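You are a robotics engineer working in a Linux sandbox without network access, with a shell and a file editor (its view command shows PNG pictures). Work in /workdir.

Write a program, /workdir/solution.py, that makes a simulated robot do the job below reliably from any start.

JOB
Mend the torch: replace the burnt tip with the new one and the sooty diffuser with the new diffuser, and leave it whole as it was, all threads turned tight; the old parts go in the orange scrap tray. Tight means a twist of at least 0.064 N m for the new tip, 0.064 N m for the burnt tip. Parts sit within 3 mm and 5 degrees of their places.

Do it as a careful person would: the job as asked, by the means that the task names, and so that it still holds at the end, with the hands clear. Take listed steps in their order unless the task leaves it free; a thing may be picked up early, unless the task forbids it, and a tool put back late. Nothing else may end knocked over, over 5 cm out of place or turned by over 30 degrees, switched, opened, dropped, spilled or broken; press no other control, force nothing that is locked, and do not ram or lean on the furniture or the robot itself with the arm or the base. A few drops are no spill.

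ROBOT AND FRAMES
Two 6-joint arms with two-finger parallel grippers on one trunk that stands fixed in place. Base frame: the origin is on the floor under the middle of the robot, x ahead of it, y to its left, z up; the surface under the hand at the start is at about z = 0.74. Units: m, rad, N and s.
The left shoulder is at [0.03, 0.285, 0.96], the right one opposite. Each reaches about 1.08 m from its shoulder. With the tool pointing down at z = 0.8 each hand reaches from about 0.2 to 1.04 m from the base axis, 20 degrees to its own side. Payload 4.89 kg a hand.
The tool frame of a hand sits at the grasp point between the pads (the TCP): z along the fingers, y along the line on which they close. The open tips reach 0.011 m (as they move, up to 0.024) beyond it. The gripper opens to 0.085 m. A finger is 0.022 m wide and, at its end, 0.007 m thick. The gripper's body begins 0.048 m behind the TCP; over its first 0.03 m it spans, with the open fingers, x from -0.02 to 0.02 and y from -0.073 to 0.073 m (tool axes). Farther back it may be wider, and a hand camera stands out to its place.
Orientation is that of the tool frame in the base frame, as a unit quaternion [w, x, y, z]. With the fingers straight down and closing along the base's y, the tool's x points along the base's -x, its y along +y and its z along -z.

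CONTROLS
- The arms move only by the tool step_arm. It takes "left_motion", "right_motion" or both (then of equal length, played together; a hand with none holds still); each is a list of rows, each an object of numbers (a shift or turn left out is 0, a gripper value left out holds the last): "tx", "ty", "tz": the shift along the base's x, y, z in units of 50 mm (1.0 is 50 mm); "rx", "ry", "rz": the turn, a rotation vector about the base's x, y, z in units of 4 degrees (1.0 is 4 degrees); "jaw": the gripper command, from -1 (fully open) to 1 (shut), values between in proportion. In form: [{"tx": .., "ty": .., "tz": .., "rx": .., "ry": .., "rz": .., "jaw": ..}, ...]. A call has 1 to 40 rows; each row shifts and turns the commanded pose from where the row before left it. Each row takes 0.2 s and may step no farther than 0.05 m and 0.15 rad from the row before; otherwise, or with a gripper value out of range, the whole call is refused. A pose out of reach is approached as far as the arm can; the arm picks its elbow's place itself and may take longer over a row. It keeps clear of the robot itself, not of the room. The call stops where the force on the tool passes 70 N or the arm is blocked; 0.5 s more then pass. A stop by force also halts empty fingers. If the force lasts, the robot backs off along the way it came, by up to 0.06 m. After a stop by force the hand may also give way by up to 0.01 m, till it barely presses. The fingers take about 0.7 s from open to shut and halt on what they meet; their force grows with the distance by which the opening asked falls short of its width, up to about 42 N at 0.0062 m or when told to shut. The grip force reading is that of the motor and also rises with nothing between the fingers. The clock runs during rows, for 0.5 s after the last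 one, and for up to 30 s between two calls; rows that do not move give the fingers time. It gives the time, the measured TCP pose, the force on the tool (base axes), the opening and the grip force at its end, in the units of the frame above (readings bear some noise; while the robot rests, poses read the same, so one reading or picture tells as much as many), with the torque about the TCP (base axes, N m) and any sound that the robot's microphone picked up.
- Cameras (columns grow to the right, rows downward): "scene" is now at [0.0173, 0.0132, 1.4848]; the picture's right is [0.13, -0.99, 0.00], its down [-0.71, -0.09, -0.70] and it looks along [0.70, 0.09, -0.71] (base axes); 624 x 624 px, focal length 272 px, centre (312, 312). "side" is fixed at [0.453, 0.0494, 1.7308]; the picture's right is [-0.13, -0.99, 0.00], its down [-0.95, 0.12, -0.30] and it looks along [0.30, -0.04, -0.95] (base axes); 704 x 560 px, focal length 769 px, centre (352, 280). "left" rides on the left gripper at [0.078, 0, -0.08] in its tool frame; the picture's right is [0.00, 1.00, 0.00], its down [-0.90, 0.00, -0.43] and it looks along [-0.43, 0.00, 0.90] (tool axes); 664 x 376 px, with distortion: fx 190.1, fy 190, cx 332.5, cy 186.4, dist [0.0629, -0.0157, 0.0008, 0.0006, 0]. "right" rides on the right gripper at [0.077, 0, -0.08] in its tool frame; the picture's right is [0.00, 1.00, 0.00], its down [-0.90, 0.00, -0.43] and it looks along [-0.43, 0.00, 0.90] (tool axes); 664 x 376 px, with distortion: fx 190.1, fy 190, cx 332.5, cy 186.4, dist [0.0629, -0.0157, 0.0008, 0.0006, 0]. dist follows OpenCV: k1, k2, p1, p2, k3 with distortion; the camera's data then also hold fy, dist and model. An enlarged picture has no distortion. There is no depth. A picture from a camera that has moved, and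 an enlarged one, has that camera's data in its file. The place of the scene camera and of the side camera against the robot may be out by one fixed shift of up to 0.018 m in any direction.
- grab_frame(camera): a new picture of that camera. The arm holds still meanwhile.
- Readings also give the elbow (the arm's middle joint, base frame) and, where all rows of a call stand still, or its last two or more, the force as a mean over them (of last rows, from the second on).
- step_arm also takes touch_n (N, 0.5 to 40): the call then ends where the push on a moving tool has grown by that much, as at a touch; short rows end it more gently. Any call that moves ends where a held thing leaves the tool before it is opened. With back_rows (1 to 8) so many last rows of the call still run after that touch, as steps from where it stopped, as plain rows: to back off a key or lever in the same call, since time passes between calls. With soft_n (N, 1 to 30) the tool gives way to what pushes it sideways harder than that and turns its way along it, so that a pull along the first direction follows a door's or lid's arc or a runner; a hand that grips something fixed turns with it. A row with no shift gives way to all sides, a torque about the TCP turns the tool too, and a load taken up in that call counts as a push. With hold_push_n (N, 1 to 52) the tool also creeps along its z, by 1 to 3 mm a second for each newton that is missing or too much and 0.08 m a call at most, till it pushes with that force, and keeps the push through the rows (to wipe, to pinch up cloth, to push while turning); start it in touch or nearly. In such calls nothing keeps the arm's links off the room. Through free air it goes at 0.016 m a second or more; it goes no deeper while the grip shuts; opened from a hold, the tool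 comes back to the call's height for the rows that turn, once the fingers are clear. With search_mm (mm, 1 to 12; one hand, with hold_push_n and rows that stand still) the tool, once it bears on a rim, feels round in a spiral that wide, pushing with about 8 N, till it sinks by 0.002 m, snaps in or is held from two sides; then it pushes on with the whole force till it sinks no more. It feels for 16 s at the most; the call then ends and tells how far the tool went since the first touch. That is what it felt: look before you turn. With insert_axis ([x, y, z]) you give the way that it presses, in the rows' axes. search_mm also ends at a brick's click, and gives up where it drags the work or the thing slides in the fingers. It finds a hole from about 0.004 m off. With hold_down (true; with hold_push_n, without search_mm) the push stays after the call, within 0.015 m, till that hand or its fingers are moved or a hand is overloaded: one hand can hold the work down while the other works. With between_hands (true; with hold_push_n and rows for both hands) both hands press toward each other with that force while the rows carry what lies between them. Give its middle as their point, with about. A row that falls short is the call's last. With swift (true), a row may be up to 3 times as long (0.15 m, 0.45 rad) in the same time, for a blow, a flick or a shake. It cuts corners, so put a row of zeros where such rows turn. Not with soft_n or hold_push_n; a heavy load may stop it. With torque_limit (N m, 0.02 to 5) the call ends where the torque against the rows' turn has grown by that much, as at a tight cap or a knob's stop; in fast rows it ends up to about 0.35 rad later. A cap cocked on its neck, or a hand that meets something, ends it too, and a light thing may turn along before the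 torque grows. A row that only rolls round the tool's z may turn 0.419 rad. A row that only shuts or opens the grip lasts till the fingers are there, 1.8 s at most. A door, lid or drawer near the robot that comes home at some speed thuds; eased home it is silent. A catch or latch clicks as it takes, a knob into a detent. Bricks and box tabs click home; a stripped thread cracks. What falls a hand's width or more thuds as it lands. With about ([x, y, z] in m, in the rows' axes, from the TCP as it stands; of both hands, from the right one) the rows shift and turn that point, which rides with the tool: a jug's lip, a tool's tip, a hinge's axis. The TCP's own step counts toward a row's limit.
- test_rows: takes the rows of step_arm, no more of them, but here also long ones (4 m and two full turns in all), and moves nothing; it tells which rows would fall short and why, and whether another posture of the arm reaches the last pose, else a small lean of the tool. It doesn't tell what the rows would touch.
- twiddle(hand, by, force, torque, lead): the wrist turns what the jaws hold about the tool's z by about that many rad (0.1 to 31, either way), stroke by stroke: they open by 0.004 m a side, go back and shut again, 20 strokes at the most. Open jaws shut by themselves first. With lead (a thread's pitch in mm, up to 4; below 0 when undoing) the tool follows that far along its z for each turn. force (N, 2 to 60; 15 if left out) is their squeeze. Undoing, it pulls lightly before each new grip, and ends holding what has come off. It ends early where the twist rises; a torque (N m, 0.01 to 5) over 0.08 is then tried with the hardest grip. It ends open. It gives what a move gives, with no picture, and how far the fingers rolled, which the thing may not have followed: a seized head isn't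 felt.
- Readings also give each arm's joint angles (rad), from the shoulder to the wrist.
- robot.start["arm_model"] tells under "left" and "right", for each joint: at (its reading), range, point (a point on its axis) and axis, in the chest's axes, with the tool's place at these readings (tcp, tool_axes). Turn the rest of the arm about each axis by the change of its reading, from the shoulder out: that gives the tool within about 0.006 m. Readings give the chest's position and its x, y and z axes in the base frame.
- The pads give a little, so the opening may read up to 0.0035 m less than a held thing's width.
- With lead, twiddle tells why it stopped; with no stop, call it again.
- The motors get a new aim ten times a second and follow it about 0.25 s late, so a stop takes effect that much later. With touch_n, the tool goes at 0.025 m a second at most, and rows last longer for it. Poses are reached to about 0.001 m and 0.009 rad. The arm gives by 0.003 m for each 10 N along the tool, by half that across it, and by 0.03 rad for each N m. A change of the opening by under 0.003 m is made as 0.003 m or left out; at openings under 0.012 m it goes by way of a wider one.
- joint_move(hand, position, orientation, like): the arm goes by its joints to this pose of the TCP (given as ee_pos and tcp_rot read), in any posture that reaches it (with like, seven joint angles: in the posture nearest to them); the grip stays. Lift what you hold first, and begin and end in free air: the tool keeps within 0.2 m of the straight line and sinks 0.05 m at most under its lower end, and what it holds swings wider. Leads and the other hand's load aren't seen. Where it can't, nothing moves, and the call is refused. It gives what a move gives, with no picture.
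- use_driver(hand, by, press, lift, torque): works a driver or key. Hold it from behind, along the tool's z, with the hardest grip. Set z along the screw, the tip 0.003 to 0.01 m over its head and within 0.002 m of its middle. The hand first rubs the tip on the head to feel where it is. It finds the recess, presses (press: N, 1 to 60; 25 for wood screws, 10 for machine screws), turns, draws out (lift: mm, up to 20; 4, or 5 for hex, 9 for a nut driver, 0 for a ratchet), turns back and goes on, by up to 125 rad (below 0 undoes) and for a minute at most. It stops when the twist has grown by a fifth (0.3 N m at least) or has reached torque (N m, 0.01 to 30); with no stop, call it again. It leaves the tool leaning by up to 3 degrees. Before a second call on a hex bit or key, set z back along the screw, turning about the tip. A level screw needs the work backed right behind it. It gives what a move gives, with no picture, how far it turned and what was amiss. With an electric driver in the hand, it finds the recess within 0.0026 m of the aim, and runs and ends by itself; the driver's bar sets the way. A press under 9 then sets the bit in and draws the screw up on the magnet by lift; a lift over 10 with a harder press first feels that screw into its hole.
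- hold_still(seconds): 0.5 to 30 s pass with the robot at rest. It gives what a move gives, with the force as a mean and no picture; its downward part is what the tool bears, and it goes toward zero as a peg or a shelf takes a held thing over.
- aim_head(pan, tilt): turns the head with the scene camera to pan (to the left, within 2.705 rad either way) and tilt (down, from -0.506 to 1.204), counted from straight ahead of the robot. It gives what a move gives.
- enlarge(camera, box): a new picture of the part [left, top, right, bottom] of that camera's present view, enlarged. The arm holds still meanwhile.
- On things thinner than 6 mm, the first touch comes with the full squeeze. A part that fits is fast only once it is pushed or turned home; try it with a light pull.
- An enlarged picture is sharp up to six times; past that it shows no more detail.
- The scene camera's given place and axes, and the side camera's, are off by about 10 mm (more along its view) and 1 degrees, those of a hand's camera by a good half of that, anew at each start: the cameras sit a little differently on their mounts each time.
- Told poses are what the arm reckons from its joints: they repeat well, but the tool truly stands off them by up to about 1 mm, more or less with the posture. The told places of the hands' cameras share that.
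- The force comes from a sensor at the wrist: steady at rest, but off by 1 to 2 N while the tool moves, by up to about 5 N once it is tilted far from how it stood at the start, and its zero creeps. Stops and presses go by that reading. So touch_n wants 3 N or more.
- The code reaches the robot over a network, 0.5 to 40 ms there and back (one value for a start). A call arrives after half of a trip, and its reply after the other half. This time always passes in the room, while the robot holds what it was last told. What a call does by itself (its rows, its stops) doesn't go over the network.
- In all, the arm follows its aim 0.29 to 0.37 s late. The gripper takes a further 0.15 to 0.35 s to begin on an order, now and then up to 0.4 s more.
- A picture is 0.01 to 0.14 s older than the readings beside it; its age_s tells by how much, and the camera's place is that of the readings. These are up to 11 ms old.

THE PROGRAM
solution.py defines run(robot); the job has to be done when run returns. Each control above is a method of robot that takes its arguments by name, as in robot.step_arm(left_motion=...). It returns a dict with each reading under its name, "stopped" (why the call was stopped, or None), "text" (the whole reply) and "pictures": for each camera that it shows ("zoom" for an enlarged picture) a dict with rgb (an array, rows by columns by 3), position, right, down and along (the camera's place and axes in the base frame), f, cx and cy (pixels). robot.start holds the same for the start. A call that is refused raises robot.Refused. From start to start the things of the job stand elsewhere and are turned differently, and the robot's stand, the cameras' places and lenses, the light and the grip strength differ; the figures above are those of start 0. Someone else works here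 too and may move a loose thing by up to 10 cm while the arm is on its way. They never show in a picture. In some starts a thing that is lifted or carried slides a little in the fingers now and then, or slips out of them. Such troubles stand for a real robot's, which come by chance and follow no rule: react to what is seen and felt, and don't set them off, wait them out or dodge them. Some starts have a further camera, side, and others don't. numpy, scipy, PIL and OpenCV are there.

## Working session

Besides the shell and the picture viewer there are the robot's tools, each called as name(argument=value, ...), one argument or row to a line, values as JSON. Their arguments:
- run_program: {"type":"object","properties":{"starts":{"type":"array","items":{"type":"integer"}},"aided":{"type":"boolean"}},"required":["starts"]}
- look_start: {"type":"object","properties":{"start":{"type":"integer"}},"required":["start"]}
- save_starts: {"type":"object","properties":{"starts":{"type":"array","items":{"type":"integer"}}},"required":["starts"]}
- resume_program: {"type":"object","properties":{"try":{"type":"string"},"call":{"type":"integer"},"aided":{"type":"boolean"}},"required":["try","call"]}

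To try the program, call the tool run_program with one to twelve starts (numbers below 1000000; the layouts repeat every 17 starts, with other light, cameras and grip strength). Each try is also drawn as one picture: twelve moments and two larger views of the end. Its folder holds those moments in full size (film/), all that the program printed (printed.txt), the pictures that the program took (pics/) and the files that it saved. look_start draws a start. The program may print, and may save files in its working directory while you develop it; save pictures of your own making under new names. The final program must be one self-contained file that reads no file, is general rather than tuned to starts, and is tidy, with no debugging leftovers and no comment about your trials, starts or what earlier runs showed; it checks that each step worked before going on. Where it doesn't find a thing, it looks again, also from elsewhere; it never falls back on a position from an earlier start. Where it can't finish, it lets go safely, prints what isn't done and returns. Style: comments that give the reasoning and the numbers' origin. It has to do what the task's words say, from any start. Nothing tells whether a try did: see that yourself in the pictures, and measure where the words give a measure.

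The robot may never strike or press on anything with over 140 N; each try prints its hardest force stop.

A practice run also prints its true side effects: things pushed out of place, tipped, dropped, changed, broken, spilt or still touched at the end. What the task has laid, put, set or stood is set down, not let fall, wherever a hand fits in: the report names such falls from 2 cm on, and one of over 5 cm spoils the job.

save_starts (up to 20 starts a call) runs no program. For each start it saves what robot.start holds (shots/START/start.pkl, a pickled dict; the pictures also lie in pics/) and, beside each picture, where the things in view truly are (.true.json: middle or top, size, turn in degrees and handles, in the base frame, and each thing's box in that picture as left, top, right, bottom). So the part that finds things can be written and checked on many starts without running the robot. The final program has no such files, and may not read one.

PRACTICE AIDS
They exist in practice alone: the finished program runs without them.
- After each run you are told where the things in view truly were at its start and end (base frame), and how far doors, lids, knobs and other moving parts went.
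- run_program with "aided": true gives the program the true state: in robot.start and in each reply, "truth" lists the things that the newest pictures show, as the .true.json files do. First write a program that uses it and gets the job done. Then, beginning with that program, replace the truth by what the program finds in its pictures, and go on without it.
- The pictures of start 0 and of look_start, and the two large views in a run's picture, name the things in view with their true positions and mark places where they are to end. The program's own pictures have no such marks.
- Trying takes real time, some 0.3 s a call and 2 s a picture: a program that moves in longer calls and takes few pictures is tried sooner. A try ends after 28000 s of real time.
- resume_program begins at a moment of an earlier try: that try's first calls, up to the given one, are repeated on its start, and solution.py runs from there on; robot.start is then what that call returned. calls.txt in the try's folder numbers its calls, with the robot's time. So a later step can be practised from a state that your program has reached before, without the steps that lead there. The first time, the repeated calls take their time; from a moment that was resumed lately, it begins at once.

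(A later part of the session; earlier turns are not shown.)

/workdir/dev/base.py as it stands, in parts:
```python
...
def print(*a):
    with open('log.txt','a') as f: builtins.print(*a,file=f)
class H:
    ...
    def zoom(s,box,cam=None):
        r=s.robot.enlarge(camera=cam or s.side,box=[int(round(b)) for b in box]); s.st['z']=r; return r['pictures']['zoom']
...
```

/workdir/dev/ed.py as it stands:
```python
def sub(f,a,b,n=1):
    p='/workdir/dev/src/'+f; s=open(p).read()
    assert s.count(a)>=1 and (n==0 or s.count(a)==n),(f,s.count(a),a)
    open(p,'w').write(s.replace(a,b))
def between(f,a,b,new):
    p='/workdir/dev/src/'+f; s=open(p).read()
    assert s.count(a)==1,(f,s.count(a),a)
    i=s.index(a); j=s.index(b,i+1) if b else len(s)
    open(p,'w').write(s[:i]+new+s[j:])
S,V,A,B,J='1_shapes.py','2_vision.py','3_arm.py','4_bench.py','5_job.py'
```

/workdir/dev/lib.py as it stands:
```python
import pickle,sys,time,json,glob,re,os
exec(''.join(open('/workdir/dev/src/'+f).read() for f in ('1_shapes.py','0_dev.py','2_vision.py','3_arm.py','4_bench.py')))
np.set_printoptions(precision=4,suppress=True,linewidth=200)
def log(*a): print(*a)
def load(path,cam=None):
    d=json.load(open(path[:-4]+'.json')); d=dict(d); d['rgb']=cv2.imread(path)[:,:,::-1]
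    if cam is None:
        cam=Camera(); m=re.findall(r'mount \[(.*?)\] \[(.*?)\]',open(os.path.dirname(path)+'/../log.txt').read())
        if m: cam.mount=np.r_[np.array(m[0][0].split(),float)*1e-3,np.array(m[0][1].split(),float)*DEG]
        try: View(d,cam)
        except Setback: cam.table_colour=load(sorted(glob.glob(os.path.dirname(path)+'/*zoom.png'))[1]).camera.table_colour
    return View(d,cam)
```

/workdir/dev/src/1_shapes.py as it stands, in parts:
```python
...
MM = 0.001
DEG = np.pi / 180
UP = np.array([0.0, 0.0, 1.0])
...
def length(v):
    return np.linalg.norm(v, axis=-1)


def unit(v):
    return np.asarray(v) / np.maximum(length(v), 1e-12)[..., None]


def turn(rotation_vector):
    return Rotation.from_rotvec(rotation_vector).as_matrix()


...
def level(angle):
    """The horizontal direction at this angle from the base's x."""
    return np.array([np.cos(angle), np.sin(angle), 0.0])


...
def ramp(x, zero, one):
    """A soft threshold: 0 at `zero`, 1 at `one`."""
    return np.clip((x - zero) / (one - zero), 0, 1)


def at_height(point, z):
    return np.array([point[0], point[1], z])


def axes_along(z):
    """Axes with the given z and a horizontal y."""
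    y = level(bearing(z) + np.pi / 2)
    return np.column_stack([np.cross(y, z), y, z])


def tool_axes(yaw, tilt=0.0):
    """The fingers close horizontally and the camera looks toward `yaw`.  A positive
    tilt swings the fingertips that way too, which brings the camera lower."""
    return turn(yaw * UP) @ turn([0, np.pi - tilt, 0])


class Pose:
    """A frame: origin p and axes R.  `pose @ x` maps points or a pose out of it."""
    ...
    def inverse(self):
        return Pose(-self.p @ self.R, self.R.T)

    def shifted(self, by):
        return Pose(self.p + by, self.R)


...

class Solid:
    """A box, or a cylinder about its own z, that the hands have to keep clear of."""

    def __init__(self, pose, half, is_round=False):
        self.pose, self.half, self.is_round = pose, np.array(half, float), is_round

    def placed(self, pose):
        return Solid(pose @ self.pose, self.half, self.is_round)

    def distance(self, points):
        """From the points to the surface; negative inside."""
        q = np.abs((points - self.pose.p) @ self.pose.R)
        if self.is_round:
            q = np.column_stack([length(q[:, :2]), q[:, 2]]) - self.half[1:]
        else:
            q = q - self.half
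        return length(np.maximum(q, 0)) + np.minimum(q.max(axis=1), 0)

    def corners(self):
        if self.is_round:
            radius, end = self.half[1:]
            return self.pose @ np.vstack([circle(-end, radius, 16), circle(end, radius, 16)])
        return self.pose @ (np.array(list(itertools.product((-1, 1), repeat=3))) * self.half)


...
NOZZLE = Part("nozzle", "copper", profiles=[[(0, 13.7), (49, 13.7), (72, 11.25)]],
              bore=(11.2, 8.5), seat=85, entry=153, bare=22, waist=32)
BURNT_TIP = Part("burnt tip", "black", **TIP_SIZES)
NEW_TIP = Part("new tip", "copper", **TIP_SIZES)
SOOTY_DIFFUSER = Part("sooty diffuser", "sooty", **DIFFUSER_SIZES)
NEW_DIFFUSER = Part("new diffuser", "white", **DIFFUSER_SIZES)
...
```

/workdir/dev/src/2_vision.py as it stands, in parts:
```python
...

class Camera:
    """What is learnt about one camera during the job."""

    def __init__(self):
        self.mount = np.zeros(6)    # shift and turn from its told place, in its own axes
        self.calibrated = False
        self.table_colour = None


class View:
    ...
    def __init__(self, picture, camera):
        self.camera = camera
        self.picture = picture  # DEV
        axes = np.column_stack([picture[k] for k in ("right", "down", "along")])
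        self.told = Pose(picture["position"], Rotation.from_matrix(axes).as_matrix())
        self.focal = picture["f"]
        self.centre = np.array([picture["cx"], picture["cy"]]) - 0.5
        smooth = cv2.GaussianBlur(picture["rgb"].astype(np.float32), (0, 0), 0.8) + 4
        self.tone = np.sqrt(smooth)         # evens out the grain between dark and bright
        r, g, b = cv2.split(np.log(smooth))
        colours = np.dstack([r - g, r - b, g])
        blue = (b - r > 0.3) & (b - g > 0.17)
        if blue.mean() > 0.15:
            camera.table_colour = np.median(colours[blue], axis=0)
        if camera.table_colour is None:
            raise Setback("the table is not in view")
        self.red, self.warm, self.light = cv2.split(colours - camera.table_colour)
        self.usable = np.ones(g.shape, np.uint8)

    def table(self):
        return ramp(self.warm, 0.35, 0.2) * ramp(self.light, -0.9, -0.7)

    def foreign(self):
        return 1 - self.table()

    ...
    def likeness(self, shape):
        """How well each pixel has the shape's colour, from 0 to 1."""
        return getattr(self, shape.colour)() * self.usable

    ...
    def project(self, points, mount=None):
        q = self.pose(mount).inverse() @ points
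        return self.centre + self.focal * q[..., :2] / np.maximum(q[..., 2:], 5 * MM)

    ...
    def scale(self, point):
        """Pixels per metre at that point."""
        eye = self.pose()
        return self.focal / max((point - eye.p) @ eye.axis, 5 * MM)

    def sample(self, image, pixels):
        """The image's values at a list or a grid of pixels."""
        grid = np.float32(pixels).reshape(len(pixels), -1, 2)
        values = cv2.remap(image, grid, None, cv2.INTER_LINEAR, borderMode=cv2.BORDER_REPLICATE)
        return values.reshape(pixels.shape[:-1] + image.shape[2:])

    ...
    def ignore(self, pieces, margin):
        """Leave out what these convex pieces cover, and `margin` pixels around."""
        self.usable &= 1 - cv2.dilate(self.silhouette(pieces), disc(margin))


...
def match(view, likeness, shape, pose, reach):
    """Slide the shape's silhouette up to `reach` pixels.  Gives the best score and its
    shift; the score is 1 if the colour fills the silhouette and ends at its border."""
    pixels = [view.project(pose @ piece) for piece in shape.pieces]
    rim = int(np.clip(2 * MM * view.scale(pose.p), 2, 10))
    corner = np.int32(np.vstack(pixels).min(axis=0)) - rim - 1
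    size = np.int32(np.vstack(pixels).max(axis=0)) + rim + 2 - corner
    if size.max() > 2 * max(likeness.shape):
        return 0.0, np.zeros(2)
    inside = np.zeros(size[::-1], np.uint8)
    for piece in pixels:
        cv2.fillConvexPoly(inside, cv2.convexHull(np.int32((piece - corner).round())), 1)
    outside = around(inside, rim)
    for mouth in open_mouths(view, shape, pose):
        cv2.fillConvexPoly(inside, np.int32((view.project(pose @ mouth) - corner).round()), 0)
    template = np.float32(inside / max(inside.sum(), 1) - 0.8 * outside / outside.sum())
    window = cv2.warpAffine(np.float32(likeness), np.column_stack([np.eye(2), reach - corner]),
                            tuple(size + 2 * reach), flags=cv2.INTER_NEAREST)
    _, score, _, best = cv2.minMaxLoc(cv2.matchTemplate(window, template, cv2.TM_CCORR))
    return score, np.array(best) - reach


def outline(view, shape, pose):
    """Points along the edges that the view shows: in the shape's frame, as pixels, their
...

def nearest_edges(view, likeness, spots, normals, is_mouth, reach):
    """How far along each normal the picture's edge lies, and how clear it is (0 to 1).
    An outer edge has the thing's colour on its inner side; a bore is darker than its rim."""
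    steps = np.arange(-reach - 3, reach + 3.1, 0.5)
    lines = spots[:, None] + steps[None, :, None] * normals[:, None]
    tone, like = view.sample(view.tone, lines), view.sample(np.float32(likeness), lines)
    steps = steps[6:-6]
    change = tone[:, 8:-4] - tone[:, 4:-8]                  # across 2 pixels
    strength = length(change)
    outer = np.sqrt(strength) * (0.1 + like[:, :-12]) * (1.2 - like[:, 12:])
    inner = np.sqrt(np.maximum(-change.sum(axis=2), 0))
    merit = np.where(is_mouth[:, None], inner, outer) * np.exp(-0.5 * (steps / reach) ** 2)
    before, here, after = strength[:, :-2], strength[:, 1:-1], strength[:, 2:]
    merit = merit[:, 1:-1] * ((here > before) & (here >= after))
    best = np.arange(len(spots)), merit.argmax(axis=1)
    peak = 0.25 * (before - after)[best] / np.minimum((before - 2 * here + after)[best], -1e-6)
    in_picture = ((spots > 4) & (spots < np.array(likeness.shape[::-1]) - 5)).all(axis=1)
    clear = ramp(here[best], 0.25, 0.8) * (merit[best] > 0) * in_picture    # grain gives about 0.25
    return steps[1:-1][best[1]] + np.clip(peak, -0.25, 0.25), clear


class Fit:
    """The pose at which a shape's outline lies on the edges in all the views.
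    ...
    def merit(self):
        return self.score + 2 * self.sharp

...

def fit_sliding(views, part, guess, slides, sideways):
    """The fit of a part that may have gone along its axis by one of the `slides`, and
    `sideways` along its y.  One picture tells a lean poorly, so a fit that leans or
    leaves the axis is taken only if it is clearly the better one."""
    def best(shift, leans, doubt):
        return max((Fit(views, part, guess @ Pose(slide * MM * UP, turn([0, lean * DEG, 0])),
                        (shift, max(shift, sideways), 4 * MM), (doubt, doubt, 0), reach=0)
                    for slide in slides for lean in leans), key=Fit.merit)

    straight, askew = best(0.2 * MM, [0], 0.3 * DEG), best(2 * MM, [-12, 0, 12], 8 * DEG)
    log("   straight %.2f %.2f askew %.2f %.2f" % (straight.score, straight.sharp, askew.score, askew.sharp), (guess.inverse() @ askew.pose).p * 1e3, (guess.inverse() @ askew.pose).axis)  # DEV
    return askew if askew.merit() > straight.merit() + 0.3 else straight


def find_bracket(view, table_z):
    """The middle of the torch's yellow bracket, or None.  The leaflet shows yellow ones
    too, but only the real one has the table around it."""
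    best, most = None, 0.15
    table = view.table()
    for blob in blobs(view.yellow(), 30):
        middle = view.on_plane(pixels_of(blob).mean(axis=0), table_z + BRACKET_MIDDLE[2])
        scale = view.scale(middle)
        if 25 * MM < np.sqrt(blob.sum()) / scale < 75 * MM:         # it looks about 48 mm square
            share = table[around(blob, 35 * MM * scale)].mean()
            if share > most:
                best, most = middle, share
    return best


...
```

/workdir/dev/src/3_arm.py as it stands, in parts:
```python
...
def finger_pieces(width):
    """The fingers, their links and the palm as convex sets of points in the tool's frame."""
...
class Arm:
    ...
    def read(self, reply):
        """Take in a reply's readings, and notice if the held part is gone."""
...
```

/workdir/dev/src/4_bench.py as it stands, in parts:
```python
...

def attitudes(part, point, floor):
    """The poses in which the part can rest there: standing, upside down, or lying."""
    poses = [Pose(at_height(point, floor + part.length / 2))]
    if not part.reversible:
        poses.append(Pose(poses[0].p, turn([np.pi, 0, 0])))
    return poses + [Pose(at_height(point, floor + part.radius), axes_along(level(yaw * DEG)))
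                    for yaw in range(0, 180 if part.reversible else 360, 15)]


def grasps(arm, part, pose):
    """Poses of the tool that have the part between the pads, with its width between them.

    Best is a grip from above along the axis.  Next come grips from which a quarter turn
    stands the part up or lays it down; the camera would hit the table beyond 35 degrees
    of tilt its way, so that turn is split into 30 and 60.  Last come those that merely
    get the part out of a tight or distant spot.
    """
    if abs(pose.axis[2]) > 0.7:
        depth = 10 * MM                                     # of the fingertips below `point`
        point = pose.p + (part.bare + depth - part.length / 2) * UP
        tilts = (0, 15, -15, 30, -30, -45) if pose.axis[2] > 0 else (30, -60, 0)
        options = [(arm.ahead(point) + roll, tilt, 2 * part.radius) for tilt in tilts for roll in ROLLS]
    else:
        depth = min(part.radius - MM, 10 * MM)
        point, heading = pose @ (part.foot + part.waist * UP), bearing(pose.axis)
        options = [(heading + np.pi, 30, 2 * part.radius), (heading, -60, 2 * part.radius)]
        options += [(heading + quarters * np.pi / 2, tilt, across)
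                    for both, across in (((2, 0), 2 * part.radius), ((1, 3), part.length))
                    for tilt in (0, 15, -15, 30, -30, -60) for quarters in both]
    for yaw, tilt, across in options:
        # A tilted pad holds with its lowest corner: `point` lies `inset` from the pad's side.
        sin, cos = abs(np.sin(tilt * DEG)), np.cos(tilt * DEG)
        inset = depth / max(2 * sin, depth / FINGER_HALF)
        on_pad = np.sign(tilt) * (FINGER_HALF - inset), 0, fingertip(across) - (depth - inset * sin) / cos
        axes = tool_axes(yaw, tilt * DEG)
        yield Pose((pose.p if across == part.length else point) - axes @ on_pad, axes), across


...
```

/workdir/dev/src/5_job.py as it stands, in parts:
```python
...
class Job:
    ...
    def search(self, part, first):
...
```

View /tmp/a.jpg

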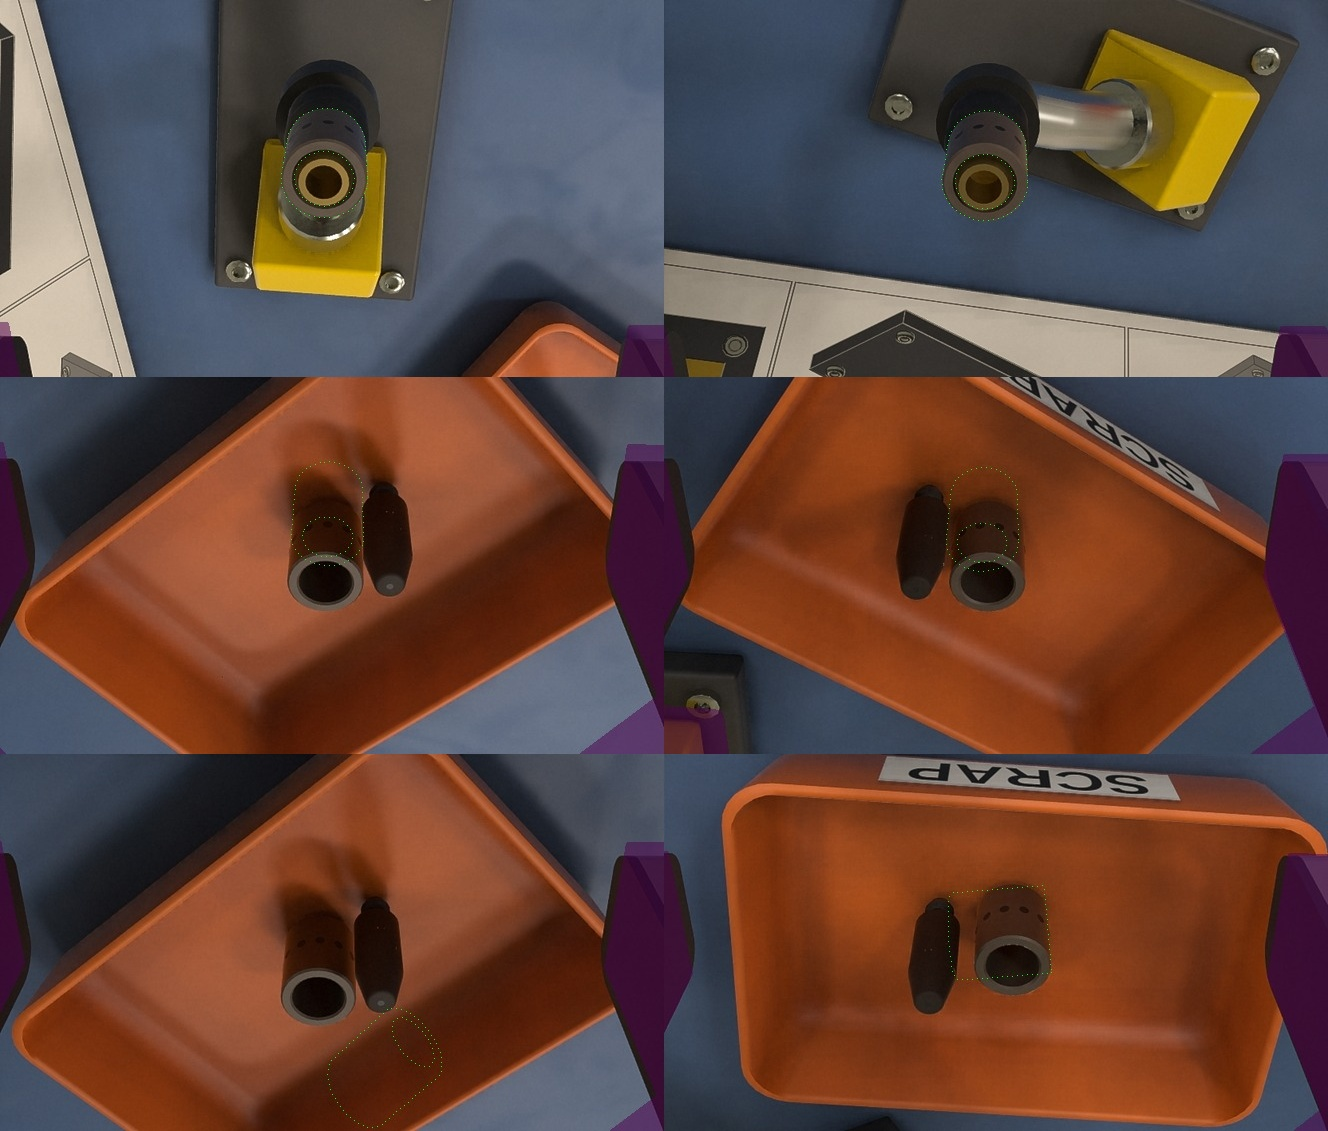

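```bash
cd /workdir; dev/lg 013_start106 50 66 230; echo; dev/lg 013_start106 186 222 200 | grep -v "^\[[0-9. #]*\] \. r.*q7 [-0-9.]* $"; echo;  dev/lg 013_start103 715 720 250; grep -h "straight\|inhand\|INHAND\|GRASP\|PUT" runs/013_start109/log.txt | sed -n 8,18p | sed -E 's/([0-9]\.[0-9]{2})[0-9]+/\1/g; s/ +/ /g' | cut -c1-220
```

```text
[104.8 #50] . r [0.6856 -0.0496 0.8712] yaw 20 tilt -0.1 err [0.3 0.2 0.1] 0.6 w 26.7 F [-0.2 0.5 0.8] Tz -0.03 q7 0.01 
[110.8 #51] . r [0.6865 -0.0505 0.952 ] yaw 20 tilt -0.1 err [1.2 -0.7 0.9] 0.6 w 26.7 F [-0.2 -0.6 -1.7] Tz -0.01 q7 0.01 heard: pop
[113.2 #52] . r [0.5078 -0.1153 0.9608] yaw 20 tilt -0.1 err [1. -0.5 1.1] 0.6 w 26.7 F [0.1 -0.5 -1. ] Tz -0.01 q7 0.00 
[113.2 #53] PUT nozzle [0.5071 -0.1147 0.7862] [19.9986 -0.0545]
[115.0 #54] . r [0.5083 -0.1152 0.8238] yaw 20 tilt -0.1 err [1.2 -0.5 1.6] 0.5 w 0.0 F [-0.1 -0.8 0.3] Tz 0.0 q7 0.00 stopped in row 7 (right hand): the held thing left the tool
[115.0 #54] SETBACK the nozzle slipped out of the fingers 
[116.2 #55] . r [0.5081 -0.1152 0.8238] yaw 20 tilt -0.1 err [-0.2 0. 0. ] 0.1 w 9.9 F [-0.2 -0.6 0.6] Tz 0.01 q7 0.00 
[122.5 #56] . r [0.5079 -0.1152 0.9611] yaw 20 tilt -0.1 err [-0.4 0. 1.4] 0.1 w 9.9 F [0.2 0.2 -0.2] Tz -0.01 q7 0.00 
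[122.5 #56] FIND nozzle [0.508 -0.1153 0.8133]
[123.7 #57] . r [0.5078 -0.1152 0.9609] yaw 20 tilt -0.1 err [-0.2 0.1 1.2] 0.5 w 9.9 F [0.2 0.1 0.1] Tz -0.01 q7 0.00 
[125.5 #58] . r [0.5078 -0.1152 0.9609] yaw 20 tilt 0.1 err [-0.2 0.1 1.2] 0.4 w 85.3 F [-0.2 0.1 0.3] Tz -0.01 q7 -0.00 
[125.5 #59] sightings [array([0.5417, -0.0921, 0.7637])]
[128.9 #60] . r [0.473 -0.0616 0.8463] yaw -24 tilt 0.2 err [-0.2 -0. 1.6] 0.3 w 85.3 F [0.4 -0. -0.1] Tz 0.01 q7 0.89 
[132.6 #62] . r [0.4808 -0.136 0.8461] yaw 36 tilt 0.1 err [-0.2 0.2 1.4] 0.2 w 85.3 F [-0.1 -0.4 0.1] Tz 0.0 q7 -0.30 
[132.6 #63] FIT 8 locate nozzle [0.5479 -0.0917 0.7542] axis [0.972 -0.236 -0.008] score 0.92 sharp 0.83 moved [-0.8 2. 5.8] [-1.4 0.5 0. ]
[132.6 #63] STEP put the burnt tip in the tray
[137.0 #64] . r [0.6607 0.2268 0.9612] yaw 38 tilt 0.1 err [-0.6 -0.1 1.5] 0.5 w 85.3 F [0.1 -1. 0.5] Tz -0.01 q7 0.01 
[137.0 #65] TRAY [0.6644 0.2299 0.7397] 130
[137.0 #65] FIND burnt tip [0.6853 -0.0498 0.8742]
[140.5 #66] . r [0.6849 -0.0497 0.9513] yaw -265 tilt 0.2 err [-0.4 0.1 1.6] 0.2 w 85.3 F [-0.4 -0.6 0.4] Tz 0.0 q7 -1.31 

[585.6 #188] straight 0.91 0.75 askew 0.88 0.79 [0.2573 -0.1693 0.3779] [-0.0338 0.0234 0.9992]
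[585.6 #188] FIT 21 ontorch new tip [0.6854 -0.0498 0.8738] axis [0.001 -0. 1. ] score 0.91 sharp 0.75 moved [0. -0.1 -6.4] [0. -0. 0.]
[585.6 #188] HOME? new tip [0.1 0.0284 -0.3951] [0.0006 -0.0001 1. ]
[585.6 #188] STEP press the nozzle on
[585.6 #188] FIND nozzle [0.5479 -0.0917 0.7535]
[593.4 #192] FIT 22 locate nozzle [0.5481 -0.0915 0.7538] axis [0.972 -0.236 -0.004] score 0.93 sharp 0.85 moved [-0.4 0.3 0.2] [-1.4 0.2 0. ]
[593.4 #192] HOME? nozzle [-137.2205 -41.6631 -107.2633] [0.9718 -0.2357 -0.0041]
[593.4 #192] GRASP nozzle [0.5521 -0.0925 0.7696] [166.3652 30. ] 0.0274 0.02
[602.6 #195] FIT 23 hover nozzle [0.5482 -0.0913 0.7534] axis [0.972 -0.236 -0.004] score -0.05 sharp 0.03 moved [0.1 0.2 0. ] [0. 0. 0.]
[602.6 #195] SETBACK the nozzle has moved 
[610.7 #197] FIND nozzle [0.5481 -0.0915 0.7534]
[628.2 #205] sightings [array([0.4701, -0.1013, 0.7637])]
[635.4 #209] FIT 24 locate nozzle [0.474 -0.1013 0.754 ] axis [1. -0.017 -0.011] score 0.93 sharp 0.84 moved [-0.6 -0. 3.9] [1. 0.6 0. ]
[635.4 #209] HOME? nozzle [-211.3172 -51.5006 -107.2054] [0.9998 -0.0166 -0.0106]
[635.4 #209] GRASP nozzle [0.4782 -0.1014 0.7697] [179.0468 30. ] 0.0274 0.02
[648.7 #215] FIT 25 hover nozzle [0.4731 -0.1013 0.7533] axis [1. -0.017 -0.011] score 0.90 sharp 0.89 moved [0.2 -0. -0.9] [0. 0. 0.]
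[654.7 #218] . r [0.4777 -0.1009 0.8094] yaw -181 tilt 30.1 err [-0.1 -0.7 0.5] 0.2 w 0.0 F [-1.6 -0.4 1.3] Tz -0.06 q7 -2.85 stopped in row 7 (right hand): the held thing left the tool
[654.7 #218] SETBACK the nozzle slipped out of the fingers 
[663.0 #220] FIND nozzle [0.4736 -0.1008 0.7927]

[1494.0 #715] FIT 93 hover new diffuser [0.5263 -0.147 0.7507] axis [0. 0. 1.] score 0.83 sharp 0.97 moved [0.2 -0.1 -0.3] [0. 0. 0.]
[1496.6 #716] . r [0.5257 -0.147 0.77 ] yaw 16 tilt -0.2 err [0.5 1.1 -0.9] 0.3 w 39.9 F [0.5 0.3 0.4] Tz 0.05 q7 0.00 
[1498.1 #717] . r [0.5257 -0.147 0.7699] yaw 16 tilt -0.2 err [0.5 1.1 -1. ] 0.3 w 18.6 F [0.7 0.5 0.4] Tz 0.05 q7 0.00 
[1500.0 #718] . r [0.5252 -0.1472 0.804 ] yaw 16 tilt -0.2 err [-0. 0.9 -0.7] 0.3 w 18.6 F [0.6 0.1 -0. ] Tz 0.05 q7 0.00 
[1503.1 #719] . r [0.7797 -0.1011 0.9172] yaw 14 tilt -0.1 err [-4.8 0. -2.7] 0.2 w 0.0 F [0. 0.1 0. ] Tz 0.03 q7 0.00 heard: thud | stopped in row 13 (right hand): the held thing left the tool
[1503.1 #719] SETBACK the new diffuser slipped out of the fingers 
[1504.2 #720] . r [0.7798 -0.101 0.9171] yaw 14 tilt -0.1 err [0.1 0.1 -0.1] 0.1 w 9.9 F [0. -0. -0.1] Tz 0.02 q7 0.00 
[ 448.2 #166] straight 0.53 0.73 askew 0.53 0.74 [-0.43 0.81 -1.10] [-0.00 -0.00 1. ]
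[ 448.2 #166] FIT 19 inhand new diffuser [ 0.78 -0.04 0.89] axis [-0.00 -0.00 1. ] score 0.53 sharp 0.73 moved [-0. 0.8 -1.7] [-0. -0. 0.]
[ 448.2 #166] INHAND new diffuser exp [-0.25 -0. 18.79] [ 0.00 0.00 -1. ] seen [-0.23 0.76 20.49] [ 0.00 0.00 -1. ] foot diff [0.01 0.76 1.69]
[ 478.6 #177] straight 0.86 0.72 askew 0.86 0.71 [ 0.06 -0.03 -0.73] [0.00 0.00 1. ]
[ 486.4 #181] GRASP new tip [ 0.67 -0.10 0.77] [16.03 0. ] 0.01 0.02
[ 503.8 #192] straight 0.87 0.67 askew 0.88 0.73 [-0.63 0.86 0.13] [-0.02 0.03 0.99]
[ 503.8 #192] FIT 23 inhand new tip [ 0.78 -0.04 0.90] axis [-0.00 -0.00 1. ] score 0.87 sharp 0.67 moved [ 0. 0.6 -4.5] [ 0. -0. 0.]
[ 503.8 #192] INHAND new tip exp [-0.00 0. 16.30] [ 0.00 0.00 -1. ] seen [-0.01 0.61 16.80] [ 0.00 -0.00 -1. ] foot diff [-0.01 0.63 0.50]
[ 650.8 #220] straight 0.91 0.81 askew 0.90 0.83 [-0.15 -0.09 -0.41] [ 0.00 -0.00 1. ]
[ 658.7 #224] GRASP nozzle [ 0.60 -0.10 0.78] [17.80 0. ] 0.02 0.02
[ 675.0 #232] straight 0.86 0.82 askew 0.86 0.87 [-0.30 1.16 -0.57] [0.00 0.00 1. ]
```

```bash
cd /workdir; cat dev/stats.py; python3 dev/stats.py 013 | cut -c1-200 | head -50; grep -v "   \. " runs/013_start109/log.txt | awk -F'[#\\]]' '$2>=26 && $2<=160' | grep "FIT\|STEP\|sight" | sed -E 's/([0-9]\.[0-9]{3})[0-9]+/\1/g; s/ +/ /g; s/moved.*//' | cut -c1-150
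```

```text
import sys,re,glob,collections,numpy as np
D=collections.defaultdict(list)
for pat in sys.argv[1:]:
  for f in glob.glob(f'/workdir/runs/{pat}*/log.txt'):
    for l in open(f):
        m=re.search(r'FIT (\d+) (\w+) ([a-z ]+) \[.*score (-?[\d.]+) sharp ([\d.]+)',l)
        if m: D[m[2],m[3]].append((float(m[4]),float(m[5]),f.split('/')[-2].replace('_start',':')+'/'+m[1]))
for k,v in sorted(D.items()):
    a=np.array([x[:2] for x in v]); v.sort(key=lambda x:x[0]+2*x[1])
    print(*k,len(v),'med %.2f %.2f'%tuple(np.median(a,0)),'worst',' '.join('%.2f,%.2f@%s'%x for x in v[:4]))
cal nozzle 12 med 0.58 0.83 worst 0.39,0.82@013:112/1 0.52,0.78@013:111/1 0.52,0.79@013:113/1 0.47,0.82@013:103/1
cal2 nozzle 12 med 0.58 0.83 worst 0.40,0.82@013:112/2 0.52,0.78@013:111/2 0.52,0.79@013:113/2 0.47,0.82@013:103/2
hover new diffuser 37 med 0.83 0.97 worst 0.82,0.94@013:104/13 0.81,0.96@013:111/13 0.82,0.96@013:103/35 0.82,0.96@013:103/41
hover new tip 12 med 0.93 0.97 worst 0.92,0.94@013:111/17 0.93,0.94@013:113/17 0.96,0.94@013:110/17 0.92,0.96@013:110/19
hover nozzle 14 med 0.82 0.93 worst -0.05,0.03@013:106/23 0.82,0.89@013:111/21 0.77,0.94@013:110/23 0.82,0.92@013:113/21
inhand new diffuser 36 med 0.36 0.42 worst 0.37,0.38@013:103/71 0.35,0.40@013:103/39 0.35,0.40@013:103/46 0.34,0.41@013:103/17
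inhand new tip 11 med 0.91 0.67 worst 0.87,0.50@013:105/18 0.87,0.58@013:107/51 0.86,0.65@013:112/17 0.87,0.67@013:109/23
inhand nozzle 11 med 0.86 0.85 worst 0.82,0.81@013:104/22 0.84,0.82@013:111/22 0.86,0.82@013:109/27 0.87,0.82@013:110/24
locate burnt tip 12 med 0.86 0.89 worst 0.84,0.82@013:111/8 0.87,0.83@013:113/8 0.83,0.87@013:110/8 0.89,0.85@013:103/8
locate new diffuser 55 med 0.73 0.95 worst 0.25,0.26@013:106/5 0.67,0.71@013:111/5 0.61,0.81@013:109/17 0.65,0.80@013:111/12
locate new tip 24 med 0.92 0.87 worst 0.91,0.81@013:111/4 0.92,0.82@013:112/4 0.90,0.83@013:111/16 0.91,0.84@013:112/15
locate nozzle 15 med 0.90 0.88 worst 0.88,0.75@013:111/20 0.92,0.83@013:106/8 0.90,0.85@013:110/22 0.92,0.84@013:106/26
locate sooty diffuser 51 med 0.43 0.22 worst 0.21,0.14@013:107/41 0.29,0.11@013:107/19 0.30,0.13@013:107/43 -0.01,0.29@013:107/11
ontorch burnt tip 12 med 0.69 0.84 worst 0.67,0.80@013:107/7 0.69,0.80@013:102/7 0.71,0.79@013:111/7 0.66,0.83@013:108/7
ontorch new diffuser 11 med 0.86 0.78 worst 0.81,0.71@013:111/15 0.85,0.70@013:105/15 0.86,0.72@013:109/20 0.84,0.76@013:110/15
ontorch new tip 11 med 0.91 0.77 worst 0.91,0.70@013:113/19 0.92,0.72@013:108/18 0.90,0.75@013:104/19 0.91,0.75@013:106/21
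ontorch nozzle 23 med 0.70 0.86 worst 0.60,0.76@013:111/6 0.60,0.82@013:111/23 0.60,0.85@013:110/6 0.64,0.84@013:112/22
ontorch sooty diffuser 20 med 0.36 0.69 worst 0.09,0.70@013:110/9 0.15,0.67@013:111/9 0.13,0.69@013:103/9 0.16,0.69@013:113/9
plate plate 12 med 0.85 0.65 worst 0.86,0.60@013:112/3 0.84,0.62@013:108/3 0.86,0.63@013:109/3 0.84,0.65@013:102/3
[ 58.8 #26] FIT 3 plate plate [ 0.784 -0.048 0.740] axis [0. 0. 1.] score 0.86 sharp 0.63 
[ 58.8 #26] STEP find the new parts
[ 60.6 #28] sightings [array([ 0.673, -0.105, 0.753])]
[ 67.7 #32] FIT 4 locate new tip [ 0.675 -0.103 0.758] axis [0. 0. 1.] score 0.92 sharp 0.90 
[ 70.8 #34] sightings [array([ 0.808, -0.136, 0.748]), array([0.652, 0.226, 0.748])]
[ 77.7 #38] FIT 5 locate new diffuser [ 0.807 -0.135 0.751] axis [0. 0. 1.] score 0.60 sharp 0.93 
[ 77.7 #38] STEP pull the nozzle off
[ 87.5 #42] FIT 6 ontorch nozzle [ 0.784 -0.048 0.861] axis [0.001 0. 1. ] score 0.80 sharp 0.87 
[ 119.2 #56] STEP put the burnt tip in the tray
[ 131.9 #63] FIT 7 ontorch burnt tip [ 0.784 -0.048 0.874] axis [0.002 0.001 1. ] score 0.66 sharp 0.86 
[ 299.0 #86] FIT 8 locate burnt tip [0.690 0.194 0.763 ] axis [0. 0. 1.] score 0.84 sharp 0.91 
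[ 299.0 #86] STEP put the sooty diffuser in the tray
[ 309.3 #92] FIT 9 ontorch sooty diffuser [ 0.784 -0.048 0.851] axis [-0. -0. 1.] score 0.44 sharp 0.65 
[ 350.0 #115] FIT 10 locate sooty diffuser [0.692 0.172 0.738] axis [-0.742 0.67 -0.014] score 0.25 sharp 0.20 
[ 352.3 #117] sightings [array([ 0.677, -0.112, 0.748]), array([0.681, 0.157 , 0.748]), array([0.754, 0.023, 0.748]), array([ 0.753, -0.005, 0.748]), 
[ 360.1 #121] FIT 11 locate sooty diffuser [ 0.679 -0.106 0.759] axis [0. 0. 1.] score 0.43 sharp 0.22 
[ 367.8 #125] FIT 12 locate sooty diffuser [0.690 0.172 0.74 ] axis [-0.851 0.526 0.001] score 0.21 sharp 0.21 
[ 387.7 #135] sightings [array([ 0.671, -0.101, 0.748])]
[ 397.6 #139] FIT 13 locate sooty diffuser [ 0.676 -0.108 0.759] axis [0. 0. 1.] score 0.43 sharp 0.23 
[ 403.6 #141] sightings [array([0.682, 0.155, 0.748]), array([0.725, 0.228, 0.748]), array([0.705, 0.170, 0.748]), array([0.690, 0.196, 0.748]), array
[ 410.9 #145] FIT 14 locate sooty diffuser [0.691 0.172 0.737] axis [-0.716 0.698 -0.007] score 0.23 sharp 0.23 
[ 418.2 #149] FIT 15 locate sooty diffuser [0.735 0.223 0.756] axis [0. 0. 1.] score 0.34 sharp 0.16 
[ 425.5 #153] FIT 16 locate sooty diffuser [0.678 0.157 0.755] axis [0. 0. 1.] score 0.62 sharp 0.86 
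[ 425.5 #153] STEP slip the new diffuser on
[ 433.2 #157] FIT 17 locate new diffuser [ 0.807 -0.134 0.751] axis [0. 0. 1.] score 0.61 sharp 0.81 
```

```bash
cd /workdir/dev; cat > e_tmp.py <<'EOF'
from ed import *
sub(V,'''        self.usable = np.ones(g.shape, np.uint8)
''','''        self.usable = np.ones(g.shape, np.uint8)
        # Each edge's normal as a squared complex number, so that it does not matter which
        # side is the darker one; spread over a few pixels, and of size 1 if it is clear.
        down, right = np.gradient(self.tone, 0.5, axis=(0, 1))
        squared = cv2.GaussianBlur(doubled(np.stack([right, down], axis=-1)).sum(axis=2), (0, 0), 2.5)
        self.edges = unit(squared) * ramp(np.sqrt(length(squared)), 0.1, 0.6)[..., None]
''')
sub(V,'''class Camera:''','''def doubled(directions):
    """Directions in a picture, with their angles doubled and their lengths squared."""
    x, y = directions[..., 0], directions[..., 1]
    return np.stack([x * x - y * y, 2 * x * y], axis=-1)


class Camera:''')
sub(V,'''        # Each edge's normal as a squared complex number, so that it does not matter which
        # side is the darker one; spread over a few pixels, and of size 1 if it is clear.
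''','''        # The normals of the edges, doubled so that it does not matter which side is the
        # darker one, spread over a few pixels, and of length 1 if well above the grain.
''')
sub(V,'''def nearest_edges(''','''def best_shift(views, likenesses, shape, pose, shifts):
    """Try the pose at each of the shifts.  Gives the best merit, rated as that of a Fit
    by colour and edges in all the views together, and the pose that has it."""
    merits = np.zeros(len(shifts))
    for view, likeness in zip(views, likenesses):
        points, _, normals, is_mouth = (column[::2] for column in outline(view, shape, pose))
        spots = view.project(pose @ points + shifts[:, None])
        outer, step = spots[:, ~is_mouth], 1.5 * MM * view.scale(pose.p) * normals[~is_mouth]
        merits += np.mean(view.sample(likeness, outer - step) - 0.8 * view.sample(likeness, outer + step), axis=1)
        merits += 2 * np.mean(np.sum(view.sample(view.edges, spots) * doubled(normals), axis=2), axis=1)
    return merits.max() / len(views), pose.shifted(shifts[merits.argmax()])


def nearest_edges(''')
sub(V,'''        return getattr(self, shape.colour)() * self.usable''','''        return np.float32(getattr(self, shape.colour)() * self.usable)''')
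sub(V,'view.sample(np.float32(likeness), lines)','view.sample(likeness, lines)')
sub(V,'cv2.warpAffine(np.float32(likeness),','cv2.warpAffine(likeness,')
between(V,'def fit_sliding','def find_bracket','''def fit_sliding(views, part, guess, slides):
    """The fit of a part that may have gone along its axis by any of the `slides` (mm), and
    a little sideways.  Pictures from above tell a lean poorly, so a fit that leans is
    taken only if it is clearly the better one."""
    likenesses = [view.likeness(part) for view in views]

    def fit(lean, shift, doubt):
        start = guess @ Pose((0, 0, 0), turn([0, lean * DEG, 0]))
        shifts = lattice(np.arange(-int(shift), shift + 0.5), np.arange(-2, 2.1, 0.5), slides) @ start.R.T
        start = best_shift(views, likenesses, part, start, shifts)[1]
        return Fit(views, part, start, np.array([shift, 1.5, 3]) * MM, (doubt * DEG, doubt * DEG, 0), reach=0)

    straight, askew = fit(0, 0.2, 0.3), max((fit(lean, 2, 5) for lean in range(-16, 17, 8)), key=Fit.merit)
    log("   straight %.2f %.2f askew %.2f %.2f" % (straight.score, straight.sharp, askew.score, askew.sharp), (guess.inverse() @ askew.pose).p * 1e3, (guess.inverse() @ askew.pose).axis)  # DEV
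    return askew if askew.merit() > straight.merit() + 0.3 else straight


def fit_resting(views, part, point, floors):
    """The fit of a part that stands, stands on its head or lies within 25 mm of the point."""
    attitudes = [Pose(at_height(point, part.length / 2))]
    if not part.reversible:
        attitudes.append(Pose(attitudes[0].p, turn([np.pi, 0, 0])))
    attitudes += [Pose(at_height(point, part.radius), axes_along(level(yaw * DEG)))
                  for yaw in range(0, 180 if part.reversible else 360, 12)]
    likenesses = [view.likeness(part) for view in views]
    shifts = lattice(np.linspace(-25, 25, 41), np.linspace(-25, 25, 41), np.array(floors) / MM)
    rated = sorted((best_shift(views, likenesses, part, pose, shifts) for pose in attitudes),
                   key=lambda rating: -rating[0])
    log("   resting", np.round([r for r, _ in rated[:5]], 2))  # DEV
    return max((Fit(views, part, pose, 5 * MM, (6 * DEG, 4 * DEG, 0) if pose.axis[2] == 0 else 0, reach=0)
                for _, pose in rated[:4]), key=Fit.merit)


''')
sub(S,'''class Solid:''','''def lattice(xs, ys, zs):
    """All points with these coordinates, which are in mm."""
    return np.array(list(itertools.product(xs, ys, zs))) * MM


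class Solid:''')
between(B,'def attitudes','def grasps','')
EOF
python3 e_tmp.py && rm e_tmp.py
cat > mkset.py <<'EOF'
# rebuild the inputs of run 013's fits from its logs
exec(open('/workdir/dev/lib.py').read())
PARTS={p.name:p for p in (NOZZLE,BURNT_TIP,NEW_TIP,SOOTY_DIFFUSER,NEW_DIFFUSER)}
out=[]
for d in sorted(glob.glob('/workdir/runs/013_*')):
    L=open(d+'/log.txt').read().split('\n'); pics=sorted(glob.glob(d+'/pics/*zoom.png')); num=[int(os.path.basename(p).split('_')[0]) for p in pics]
    tz=float(re.search(r'table ([\d.]+)','\n'.join(L))[1]); st={}
    for l in L:
        m=re.search(r'#(\d+)\]\s+\. r \[(.*?)\] yaw (\S+) tilt (\S+).* w (\S+)',l)
        if m: st[int(m[1])]=(np.array(m[2].split(),float),float(m[3])*DEG,float(m[4])*DEG,float(m[5])*1e-3)
        m=re.search(r'#(\d+)\] FIT (\d+) (\w+) ([a-z ]+) \[(.*?)\] axis \[(.*?)\] score (\S+) sharp (\S+)',l)
        if m and m[3] in ('locate','inhand','ontorch'):
            c=int(m[1]); k=max(i for i,n in enumerate(num) if n<=c); ks=[k] if m[3]=='inhand' else [k-1,k]
            out.append(dict(id=d[-3:]+'/'+m[2],tag=m[3],part=m[4],p=np.array(m[5].split(),float),axis=np.array(m[6].split(),float),score=float(m[7]),sharp=float(m[8]),tz=tz,pics=[(pics[i],st[max(s for s in st if s<=num[i])]) for i in ks]))
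pickle.dump(out,open('/workdir/dev/set13.pkl','wb')); print(len(out))
EOF
python3 mkset.py
cat >> lib.py <<'EOF'
PARTS={p.name:p for p in (NOZZLE,BURNT_TIP,NEW_TIP,SOOTY_DIFFUSER,NEW_DIFFUSER)}
def views13(e):
    vs=[]
    for path,(p,yaw,tilt,w) in e['pics']:
        v=load(path); v.ignore([Pose(p,tool_axes(yaw,tilt))@x for x in finger_pieces(w)],1); vs.append(v)
    return vs
def pmap(f,xs):
    import multiprocessing as mp
    cv2.setNumThreads(0)
    with mp.get_context('fork').Pool(os.cpu_count()) as P: return P.map(f,xs,1)
EOF
cat > t8.py <<'EOF'
exec(open('/workdir/dev/lib.py').read())
def log(*a): pass
def one(e):
    part=PARTS[e['part']]; vs=views13(e); t=time.process_time()
    if e['tag']=='locate':
        fl=e['tz']+(0.004 if e['p'][1]>0.06 else 0)
        f=fit_resting(vs,part,e['p'],[fl])
    else:
        p,yaw,tilt,w=e['pics'][-1][1]
        if e['tag']=='inhand': f=fit_sliding(vs,part,Pose(at_height(p,e['p'][2]),turn(yaw*UP)),range(-16,5))
        else: f=fit_sliding(vs,part,Pose(e['p']),range(-3,25))
    return e['tag'],e['part'],e['id'],'old %.2f %.2f new %.2f %.2f'%(e['score'],e['sharp'],f.score,f.sharp),((f.pose.p-e['p'])*1e3).round(1),f.pose.p.round(3),f.pose.axis.round(2),'%.1fs'%(time.process_time()-t)
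E=[e for e in pickle.load(open('set13.pkl','rb')) if re.search(sys.argv[1],e['tag']+' '+e['part']+' '+e['id'])]
for r in sorted(pmap(one,E),key=lambda r:r[:2]): print(*r[2:] if len(sys.argv)>2 else r)
EOF
nproc; OMP_NUM_THREADS=1 python3 t8.py 'locate sooty' s
```

```text
292
2
102/10 old 0.46 0.81 new 0.00 0.14 [ 27.6 -19.2  -0.1] [0.689 0.197 0.755] [-0.14  0.99  0.  ] 0.2s
103/11 old 0.68 0.77 new 0.00 0.00 [ 12.5 -17.5  -0.7] [0.745 0.064 0.754] [0.98 0.21 0.  ] 0.2s
104/11 old 0.48 0.80 new -0.01 0.04 [ 24.1 -17.1  -0.1] [0.7   0.081 0.755] [1.   0.04 0.01] 0.2s
105/11 old 0.63 0.84 new 0.00 0.00 [ -2.5 -21.2  -0.8] [0.7   0.142 0.754] [0.98 0.21 0.  ] 0.2s
106/13 old 0.71 0.80 new 0.00 0.00 [-25.  -25.    0.4] [0.651 0.189 0.755] [0. 0. 1.] 0.2s
107/11 old -0.01 0.29 new 0.00 0.00 [25.  23.7 14.6] [0.762 0.196 0.753] [-0.1   0.99  0.  ] 0.2s
107/12 old 0.43 0.22 new 0.03 0.15 [-0.  -6.2 -7.6] [ 0.824 -0.125  0.75 ] [ 0.06  1.   -0.  ] 0.2s
107/13 old 0.38 0.22 new 0.00 0.00 [-17.5  20.  -23.2] [0.7   0.2   0.753] [0.31 0.95 0.  ] 0.2s
107/14 old 0.48 0.22 new 0.02 0.25 [-0.1 -3.4 -5. ] [ 0.824 -0.125  0.749] [-0.32  0.95  0.01] 0.2s
107/15 old 0.43 0.21 new 0.00 0.19 [ 3.7  2.3 -8.4] [ 0.827 -0.117  0.748] [-0.48  0.88  0.01] 0.2s
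107/16 old 0.34 0.19 new 0.39 0.74 [ 15.3 -13.9 -26.8] [0.738 0.174 0.752] [0. 0. 1.] 0.2s
107/17 old 0.45 0.15 new 0.00 0.15 [ 3.2  3.7 -4.6] [0.801 0.213 0.751] [ 0.31  0.95 -0.01] 0.2s
107/18 old 0.42 0.21 new 0.00 0.18 [-0.7 13.6 -9.4] [ 0.819 -0.107  0.749] [-0.32  0.95 -0.01] 0.2s
107/19 old 0.29 0.11 new 0.00 0.00 [23.8 13.8  3.4] [0.735 0.214 0.753] [-0.81  0.59  0.  ] 0.2s
107/20 old 0.45 0.24 new 0.00 0.00 [-25.  -21.3  -8.8] [ 0.8   -0.138  0.749] [-0.81  0.59  0.  ] 0.3s
107/21 old 0.43 0.21 new 0.00 0.26 [ 22.5  -8.4 -26.3] [0.737 0.174 0.753] [0. 0. 1.] 0.2s
107/22 old 0.47 0.21 new 0.32 0.42 [ 2.4 11.4  0.2] [ 0.826 -0.11   0.754] [ 0.69  0.73 -0.01] 0.2s
107/23 old 0.43 0.22 new 0.00 0.29 [ 5.6  4.6 -0.9] [ 0.828 -0.116  0.756] [-0.91  0.41  0.  ] 0.3s
107/24 old 0.14 0.41 new 0.26 0.72 [-3.8  5.5  7.6] [0.737 0.173 0.753] [0. 0. 1.] 0.2s
107/25 old 0.47 0.21 new 0.00 0.14 [-1.4  1.5 -2.9] [ 0.826 -0.116  0.749] [0.68 0.73 0.01] 0.3s
107/26 old 0.44 0.21 new 0.00 0.18 [-11.6   0.5  -6.7] [ 0.812 -0.112  0.748] [-0.91  0.42 -0.01] 0.2s
107/27 old 0.42 0.22 new 0.00 0.00 [-22.5  -6.3  -8.4] [ 0.802 -0.125  0.749] [-0.98  0.21  0.  ] 0.3s
107/28 old 0.43 0.21 new -0.04 0.19 [  7.1 -22.4 -28. ] [0.722 0.16  0.751] [0.48 0.87 0.  ] 0.2s
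107/29 old 0.48 0.21 new 0.43 0.26 [ 6.7  8.8 -3.1] [ 0.831 -0.114  0.749] [-0.99  0.17  0.01] 0.2s
107/30 old 0.43 0.22 new 0.00 0.28 [ 6.7  2.5 -3. ] [ 0.829 -0.118  0.755] [-0.91  0.42  0.01] 0.2s
107/31 old 0.44 0.19 new 0.00 0.00 [-22.5 -21.2 -22.9] [0.705 0.165 0.753] [0.67 0.74 0.  ] 0.2s
107/32 old 0.41 0.21 new 0.33 0.19 [ 4.3 13.8 -7.3] [ 0.824 -0.107  0.75 ] [-0.01  1.   -0.01] 0.2s
107/33 old 0.44 0.21 new 0.00 0.18 [-10.3   0.8  -5.2] [ 0.813 -0.112  0.75 ] [-0.81  0.59 -0.  ] 0.2s
107/34 old 0.43 0.22 new 0.00 0.21 [  5.2   5.3 -10.3] [ 0.83  -0.113  0.747] [ 1.   -0.04 -0.02] 0.2s
107/35 old 0.33 0.15 new 0.26 0.81 [ 18.8 -11.  -22.6] [0.737 0.173 0.754] [0. 0. 1.] 0.2s
107/36 old 0.46 0.21 new 0.47 0.19 [-0.1  7.7 -1.9] [ 0.824 -0.114  0.751] [-0.78  0.63 -0.01] 0.2s
107/37 old 0.41 0.21 new 0.09 0.29 [ 5.5  2.7 -8.6] [ 0.829 -0.117  0.748] [ 0.91  0.41 -0.02] 0.2s
107/38 old 0.18 0.41 new 0.00 0.00 [-25.  -11.3   6.5] [0.715 0.157 0.753] [0.31 0.95 0.  ] 0.2s
107/39 old 0.48 0.20 new 0.43 0.44 [-5.6 -3.5  1.8] [ 0.822 -0.121  0.754] [-0.44  0.9   0.03] 0.2s
107/40 old 0.45 0.21 new 0.02 0.22 [ 1.6 -2.9 -7.4] [ 0.825 -0.116  0.748] [-0.27  0.96 -0.01] 0.2s
107/41 old 0.21 0.14 new 0.00 0.14 [10.8 20.3 -8.2] [0.706 0.194 0.754] [0.96 0.28 0.  ] 0.3s
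107/42 old 0.43 0.21 new 0.00 0.00 [-10.   12.5  -8. ] [ 0.815 -0.105  0.749] [0.67 0.74 0.  ] 0.3s
107/43 old 0.30 0.13 new 0.00 0.34 [  7.  -22.5 -16. ] [0.73  0.161 0.757] [ 0.53  0.85 -0.  ] 0.2s
107/44 old 0.36 0.78 new -0.00 0.15 [-8.9 16.9 -3.8] [0.728 0.19  0.75 ] [-0.91  0.41 -0.01] 0.2s
108/10 old 0.70 0.81 new 0.00 0.15 [ 12.8 -25.4   0.4] [0.812 0.049 0.755] [ 0.92  0.39 -0.  ] 0.2s
109/10 old 0.25 0.20 new 0.00 0.00 [-13.8  25.   16.6] [0.679 0.198 0.755] [-0.91  0.41  0.  ] 0.2s
109/11 old 0.43 0.22 new 0.00 0.00 [ 2.5  7.5 -8.3] [ 0.682 -0.098  0.751] [0.98 0.21 0.  ] 0.2s
109/12 old 0.21 0.21 new 0.00 0.00 [-11.2  25.   14.8] [0.679 0.197 0.755] [-0.91  0.41  0.  ] 0.2s
109/13 old 0.43 0.23 new 0.00 0.11 [ -6.9   3.4 -10.7] [ 0.67  -0.105  0.749] [-0.35  0.94 -0.01] 0.2s
109/14 old 0.23 0.23 new 0.00 0.32 [-12.7 -14.5  16.7] [0.679 0.158 0.754] [0. 0. 1.] 0.2s
109/15 old 0.34 0.16 new 0.00 0.06 [-22.2 -10.7  -2.4] [0.713 0.213 0.754] [0.32 0.95 0.01] 0.2s
109/16 old 0.62 0.86 new 0.35 0.78 [ 0.1 -0.2  0.1] [0.679 0.158 0.755] [0. 0. 1.] 0.2s
110/11 old 0.70 0.81 new 0.00 0.00 [-8.8 17.5 -0.8] [0.633 0.167 0.754] [-0.1   0.99  0.  ] 0.2s
111/11 old 0.38 0.73 new 0.00 0.00 [-25.  -25.    0.9] [0.623 0.171 0.756] [0. 0. 1.] 0.2s
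112/10 old 0.50 0.81 new -0.02 0.07 [25.4 -7.8 -0.7] [0.755 0.063 0.753] [ 0.32  0.95 -0.  ] 0.2s
113/11 old 0.45 0.78 new -0.11 0.13 [-20.6 -26.6  -2. ] [0.683 0.097 0.753] [ 0.99  0.13 -0.03] 0.2s
```

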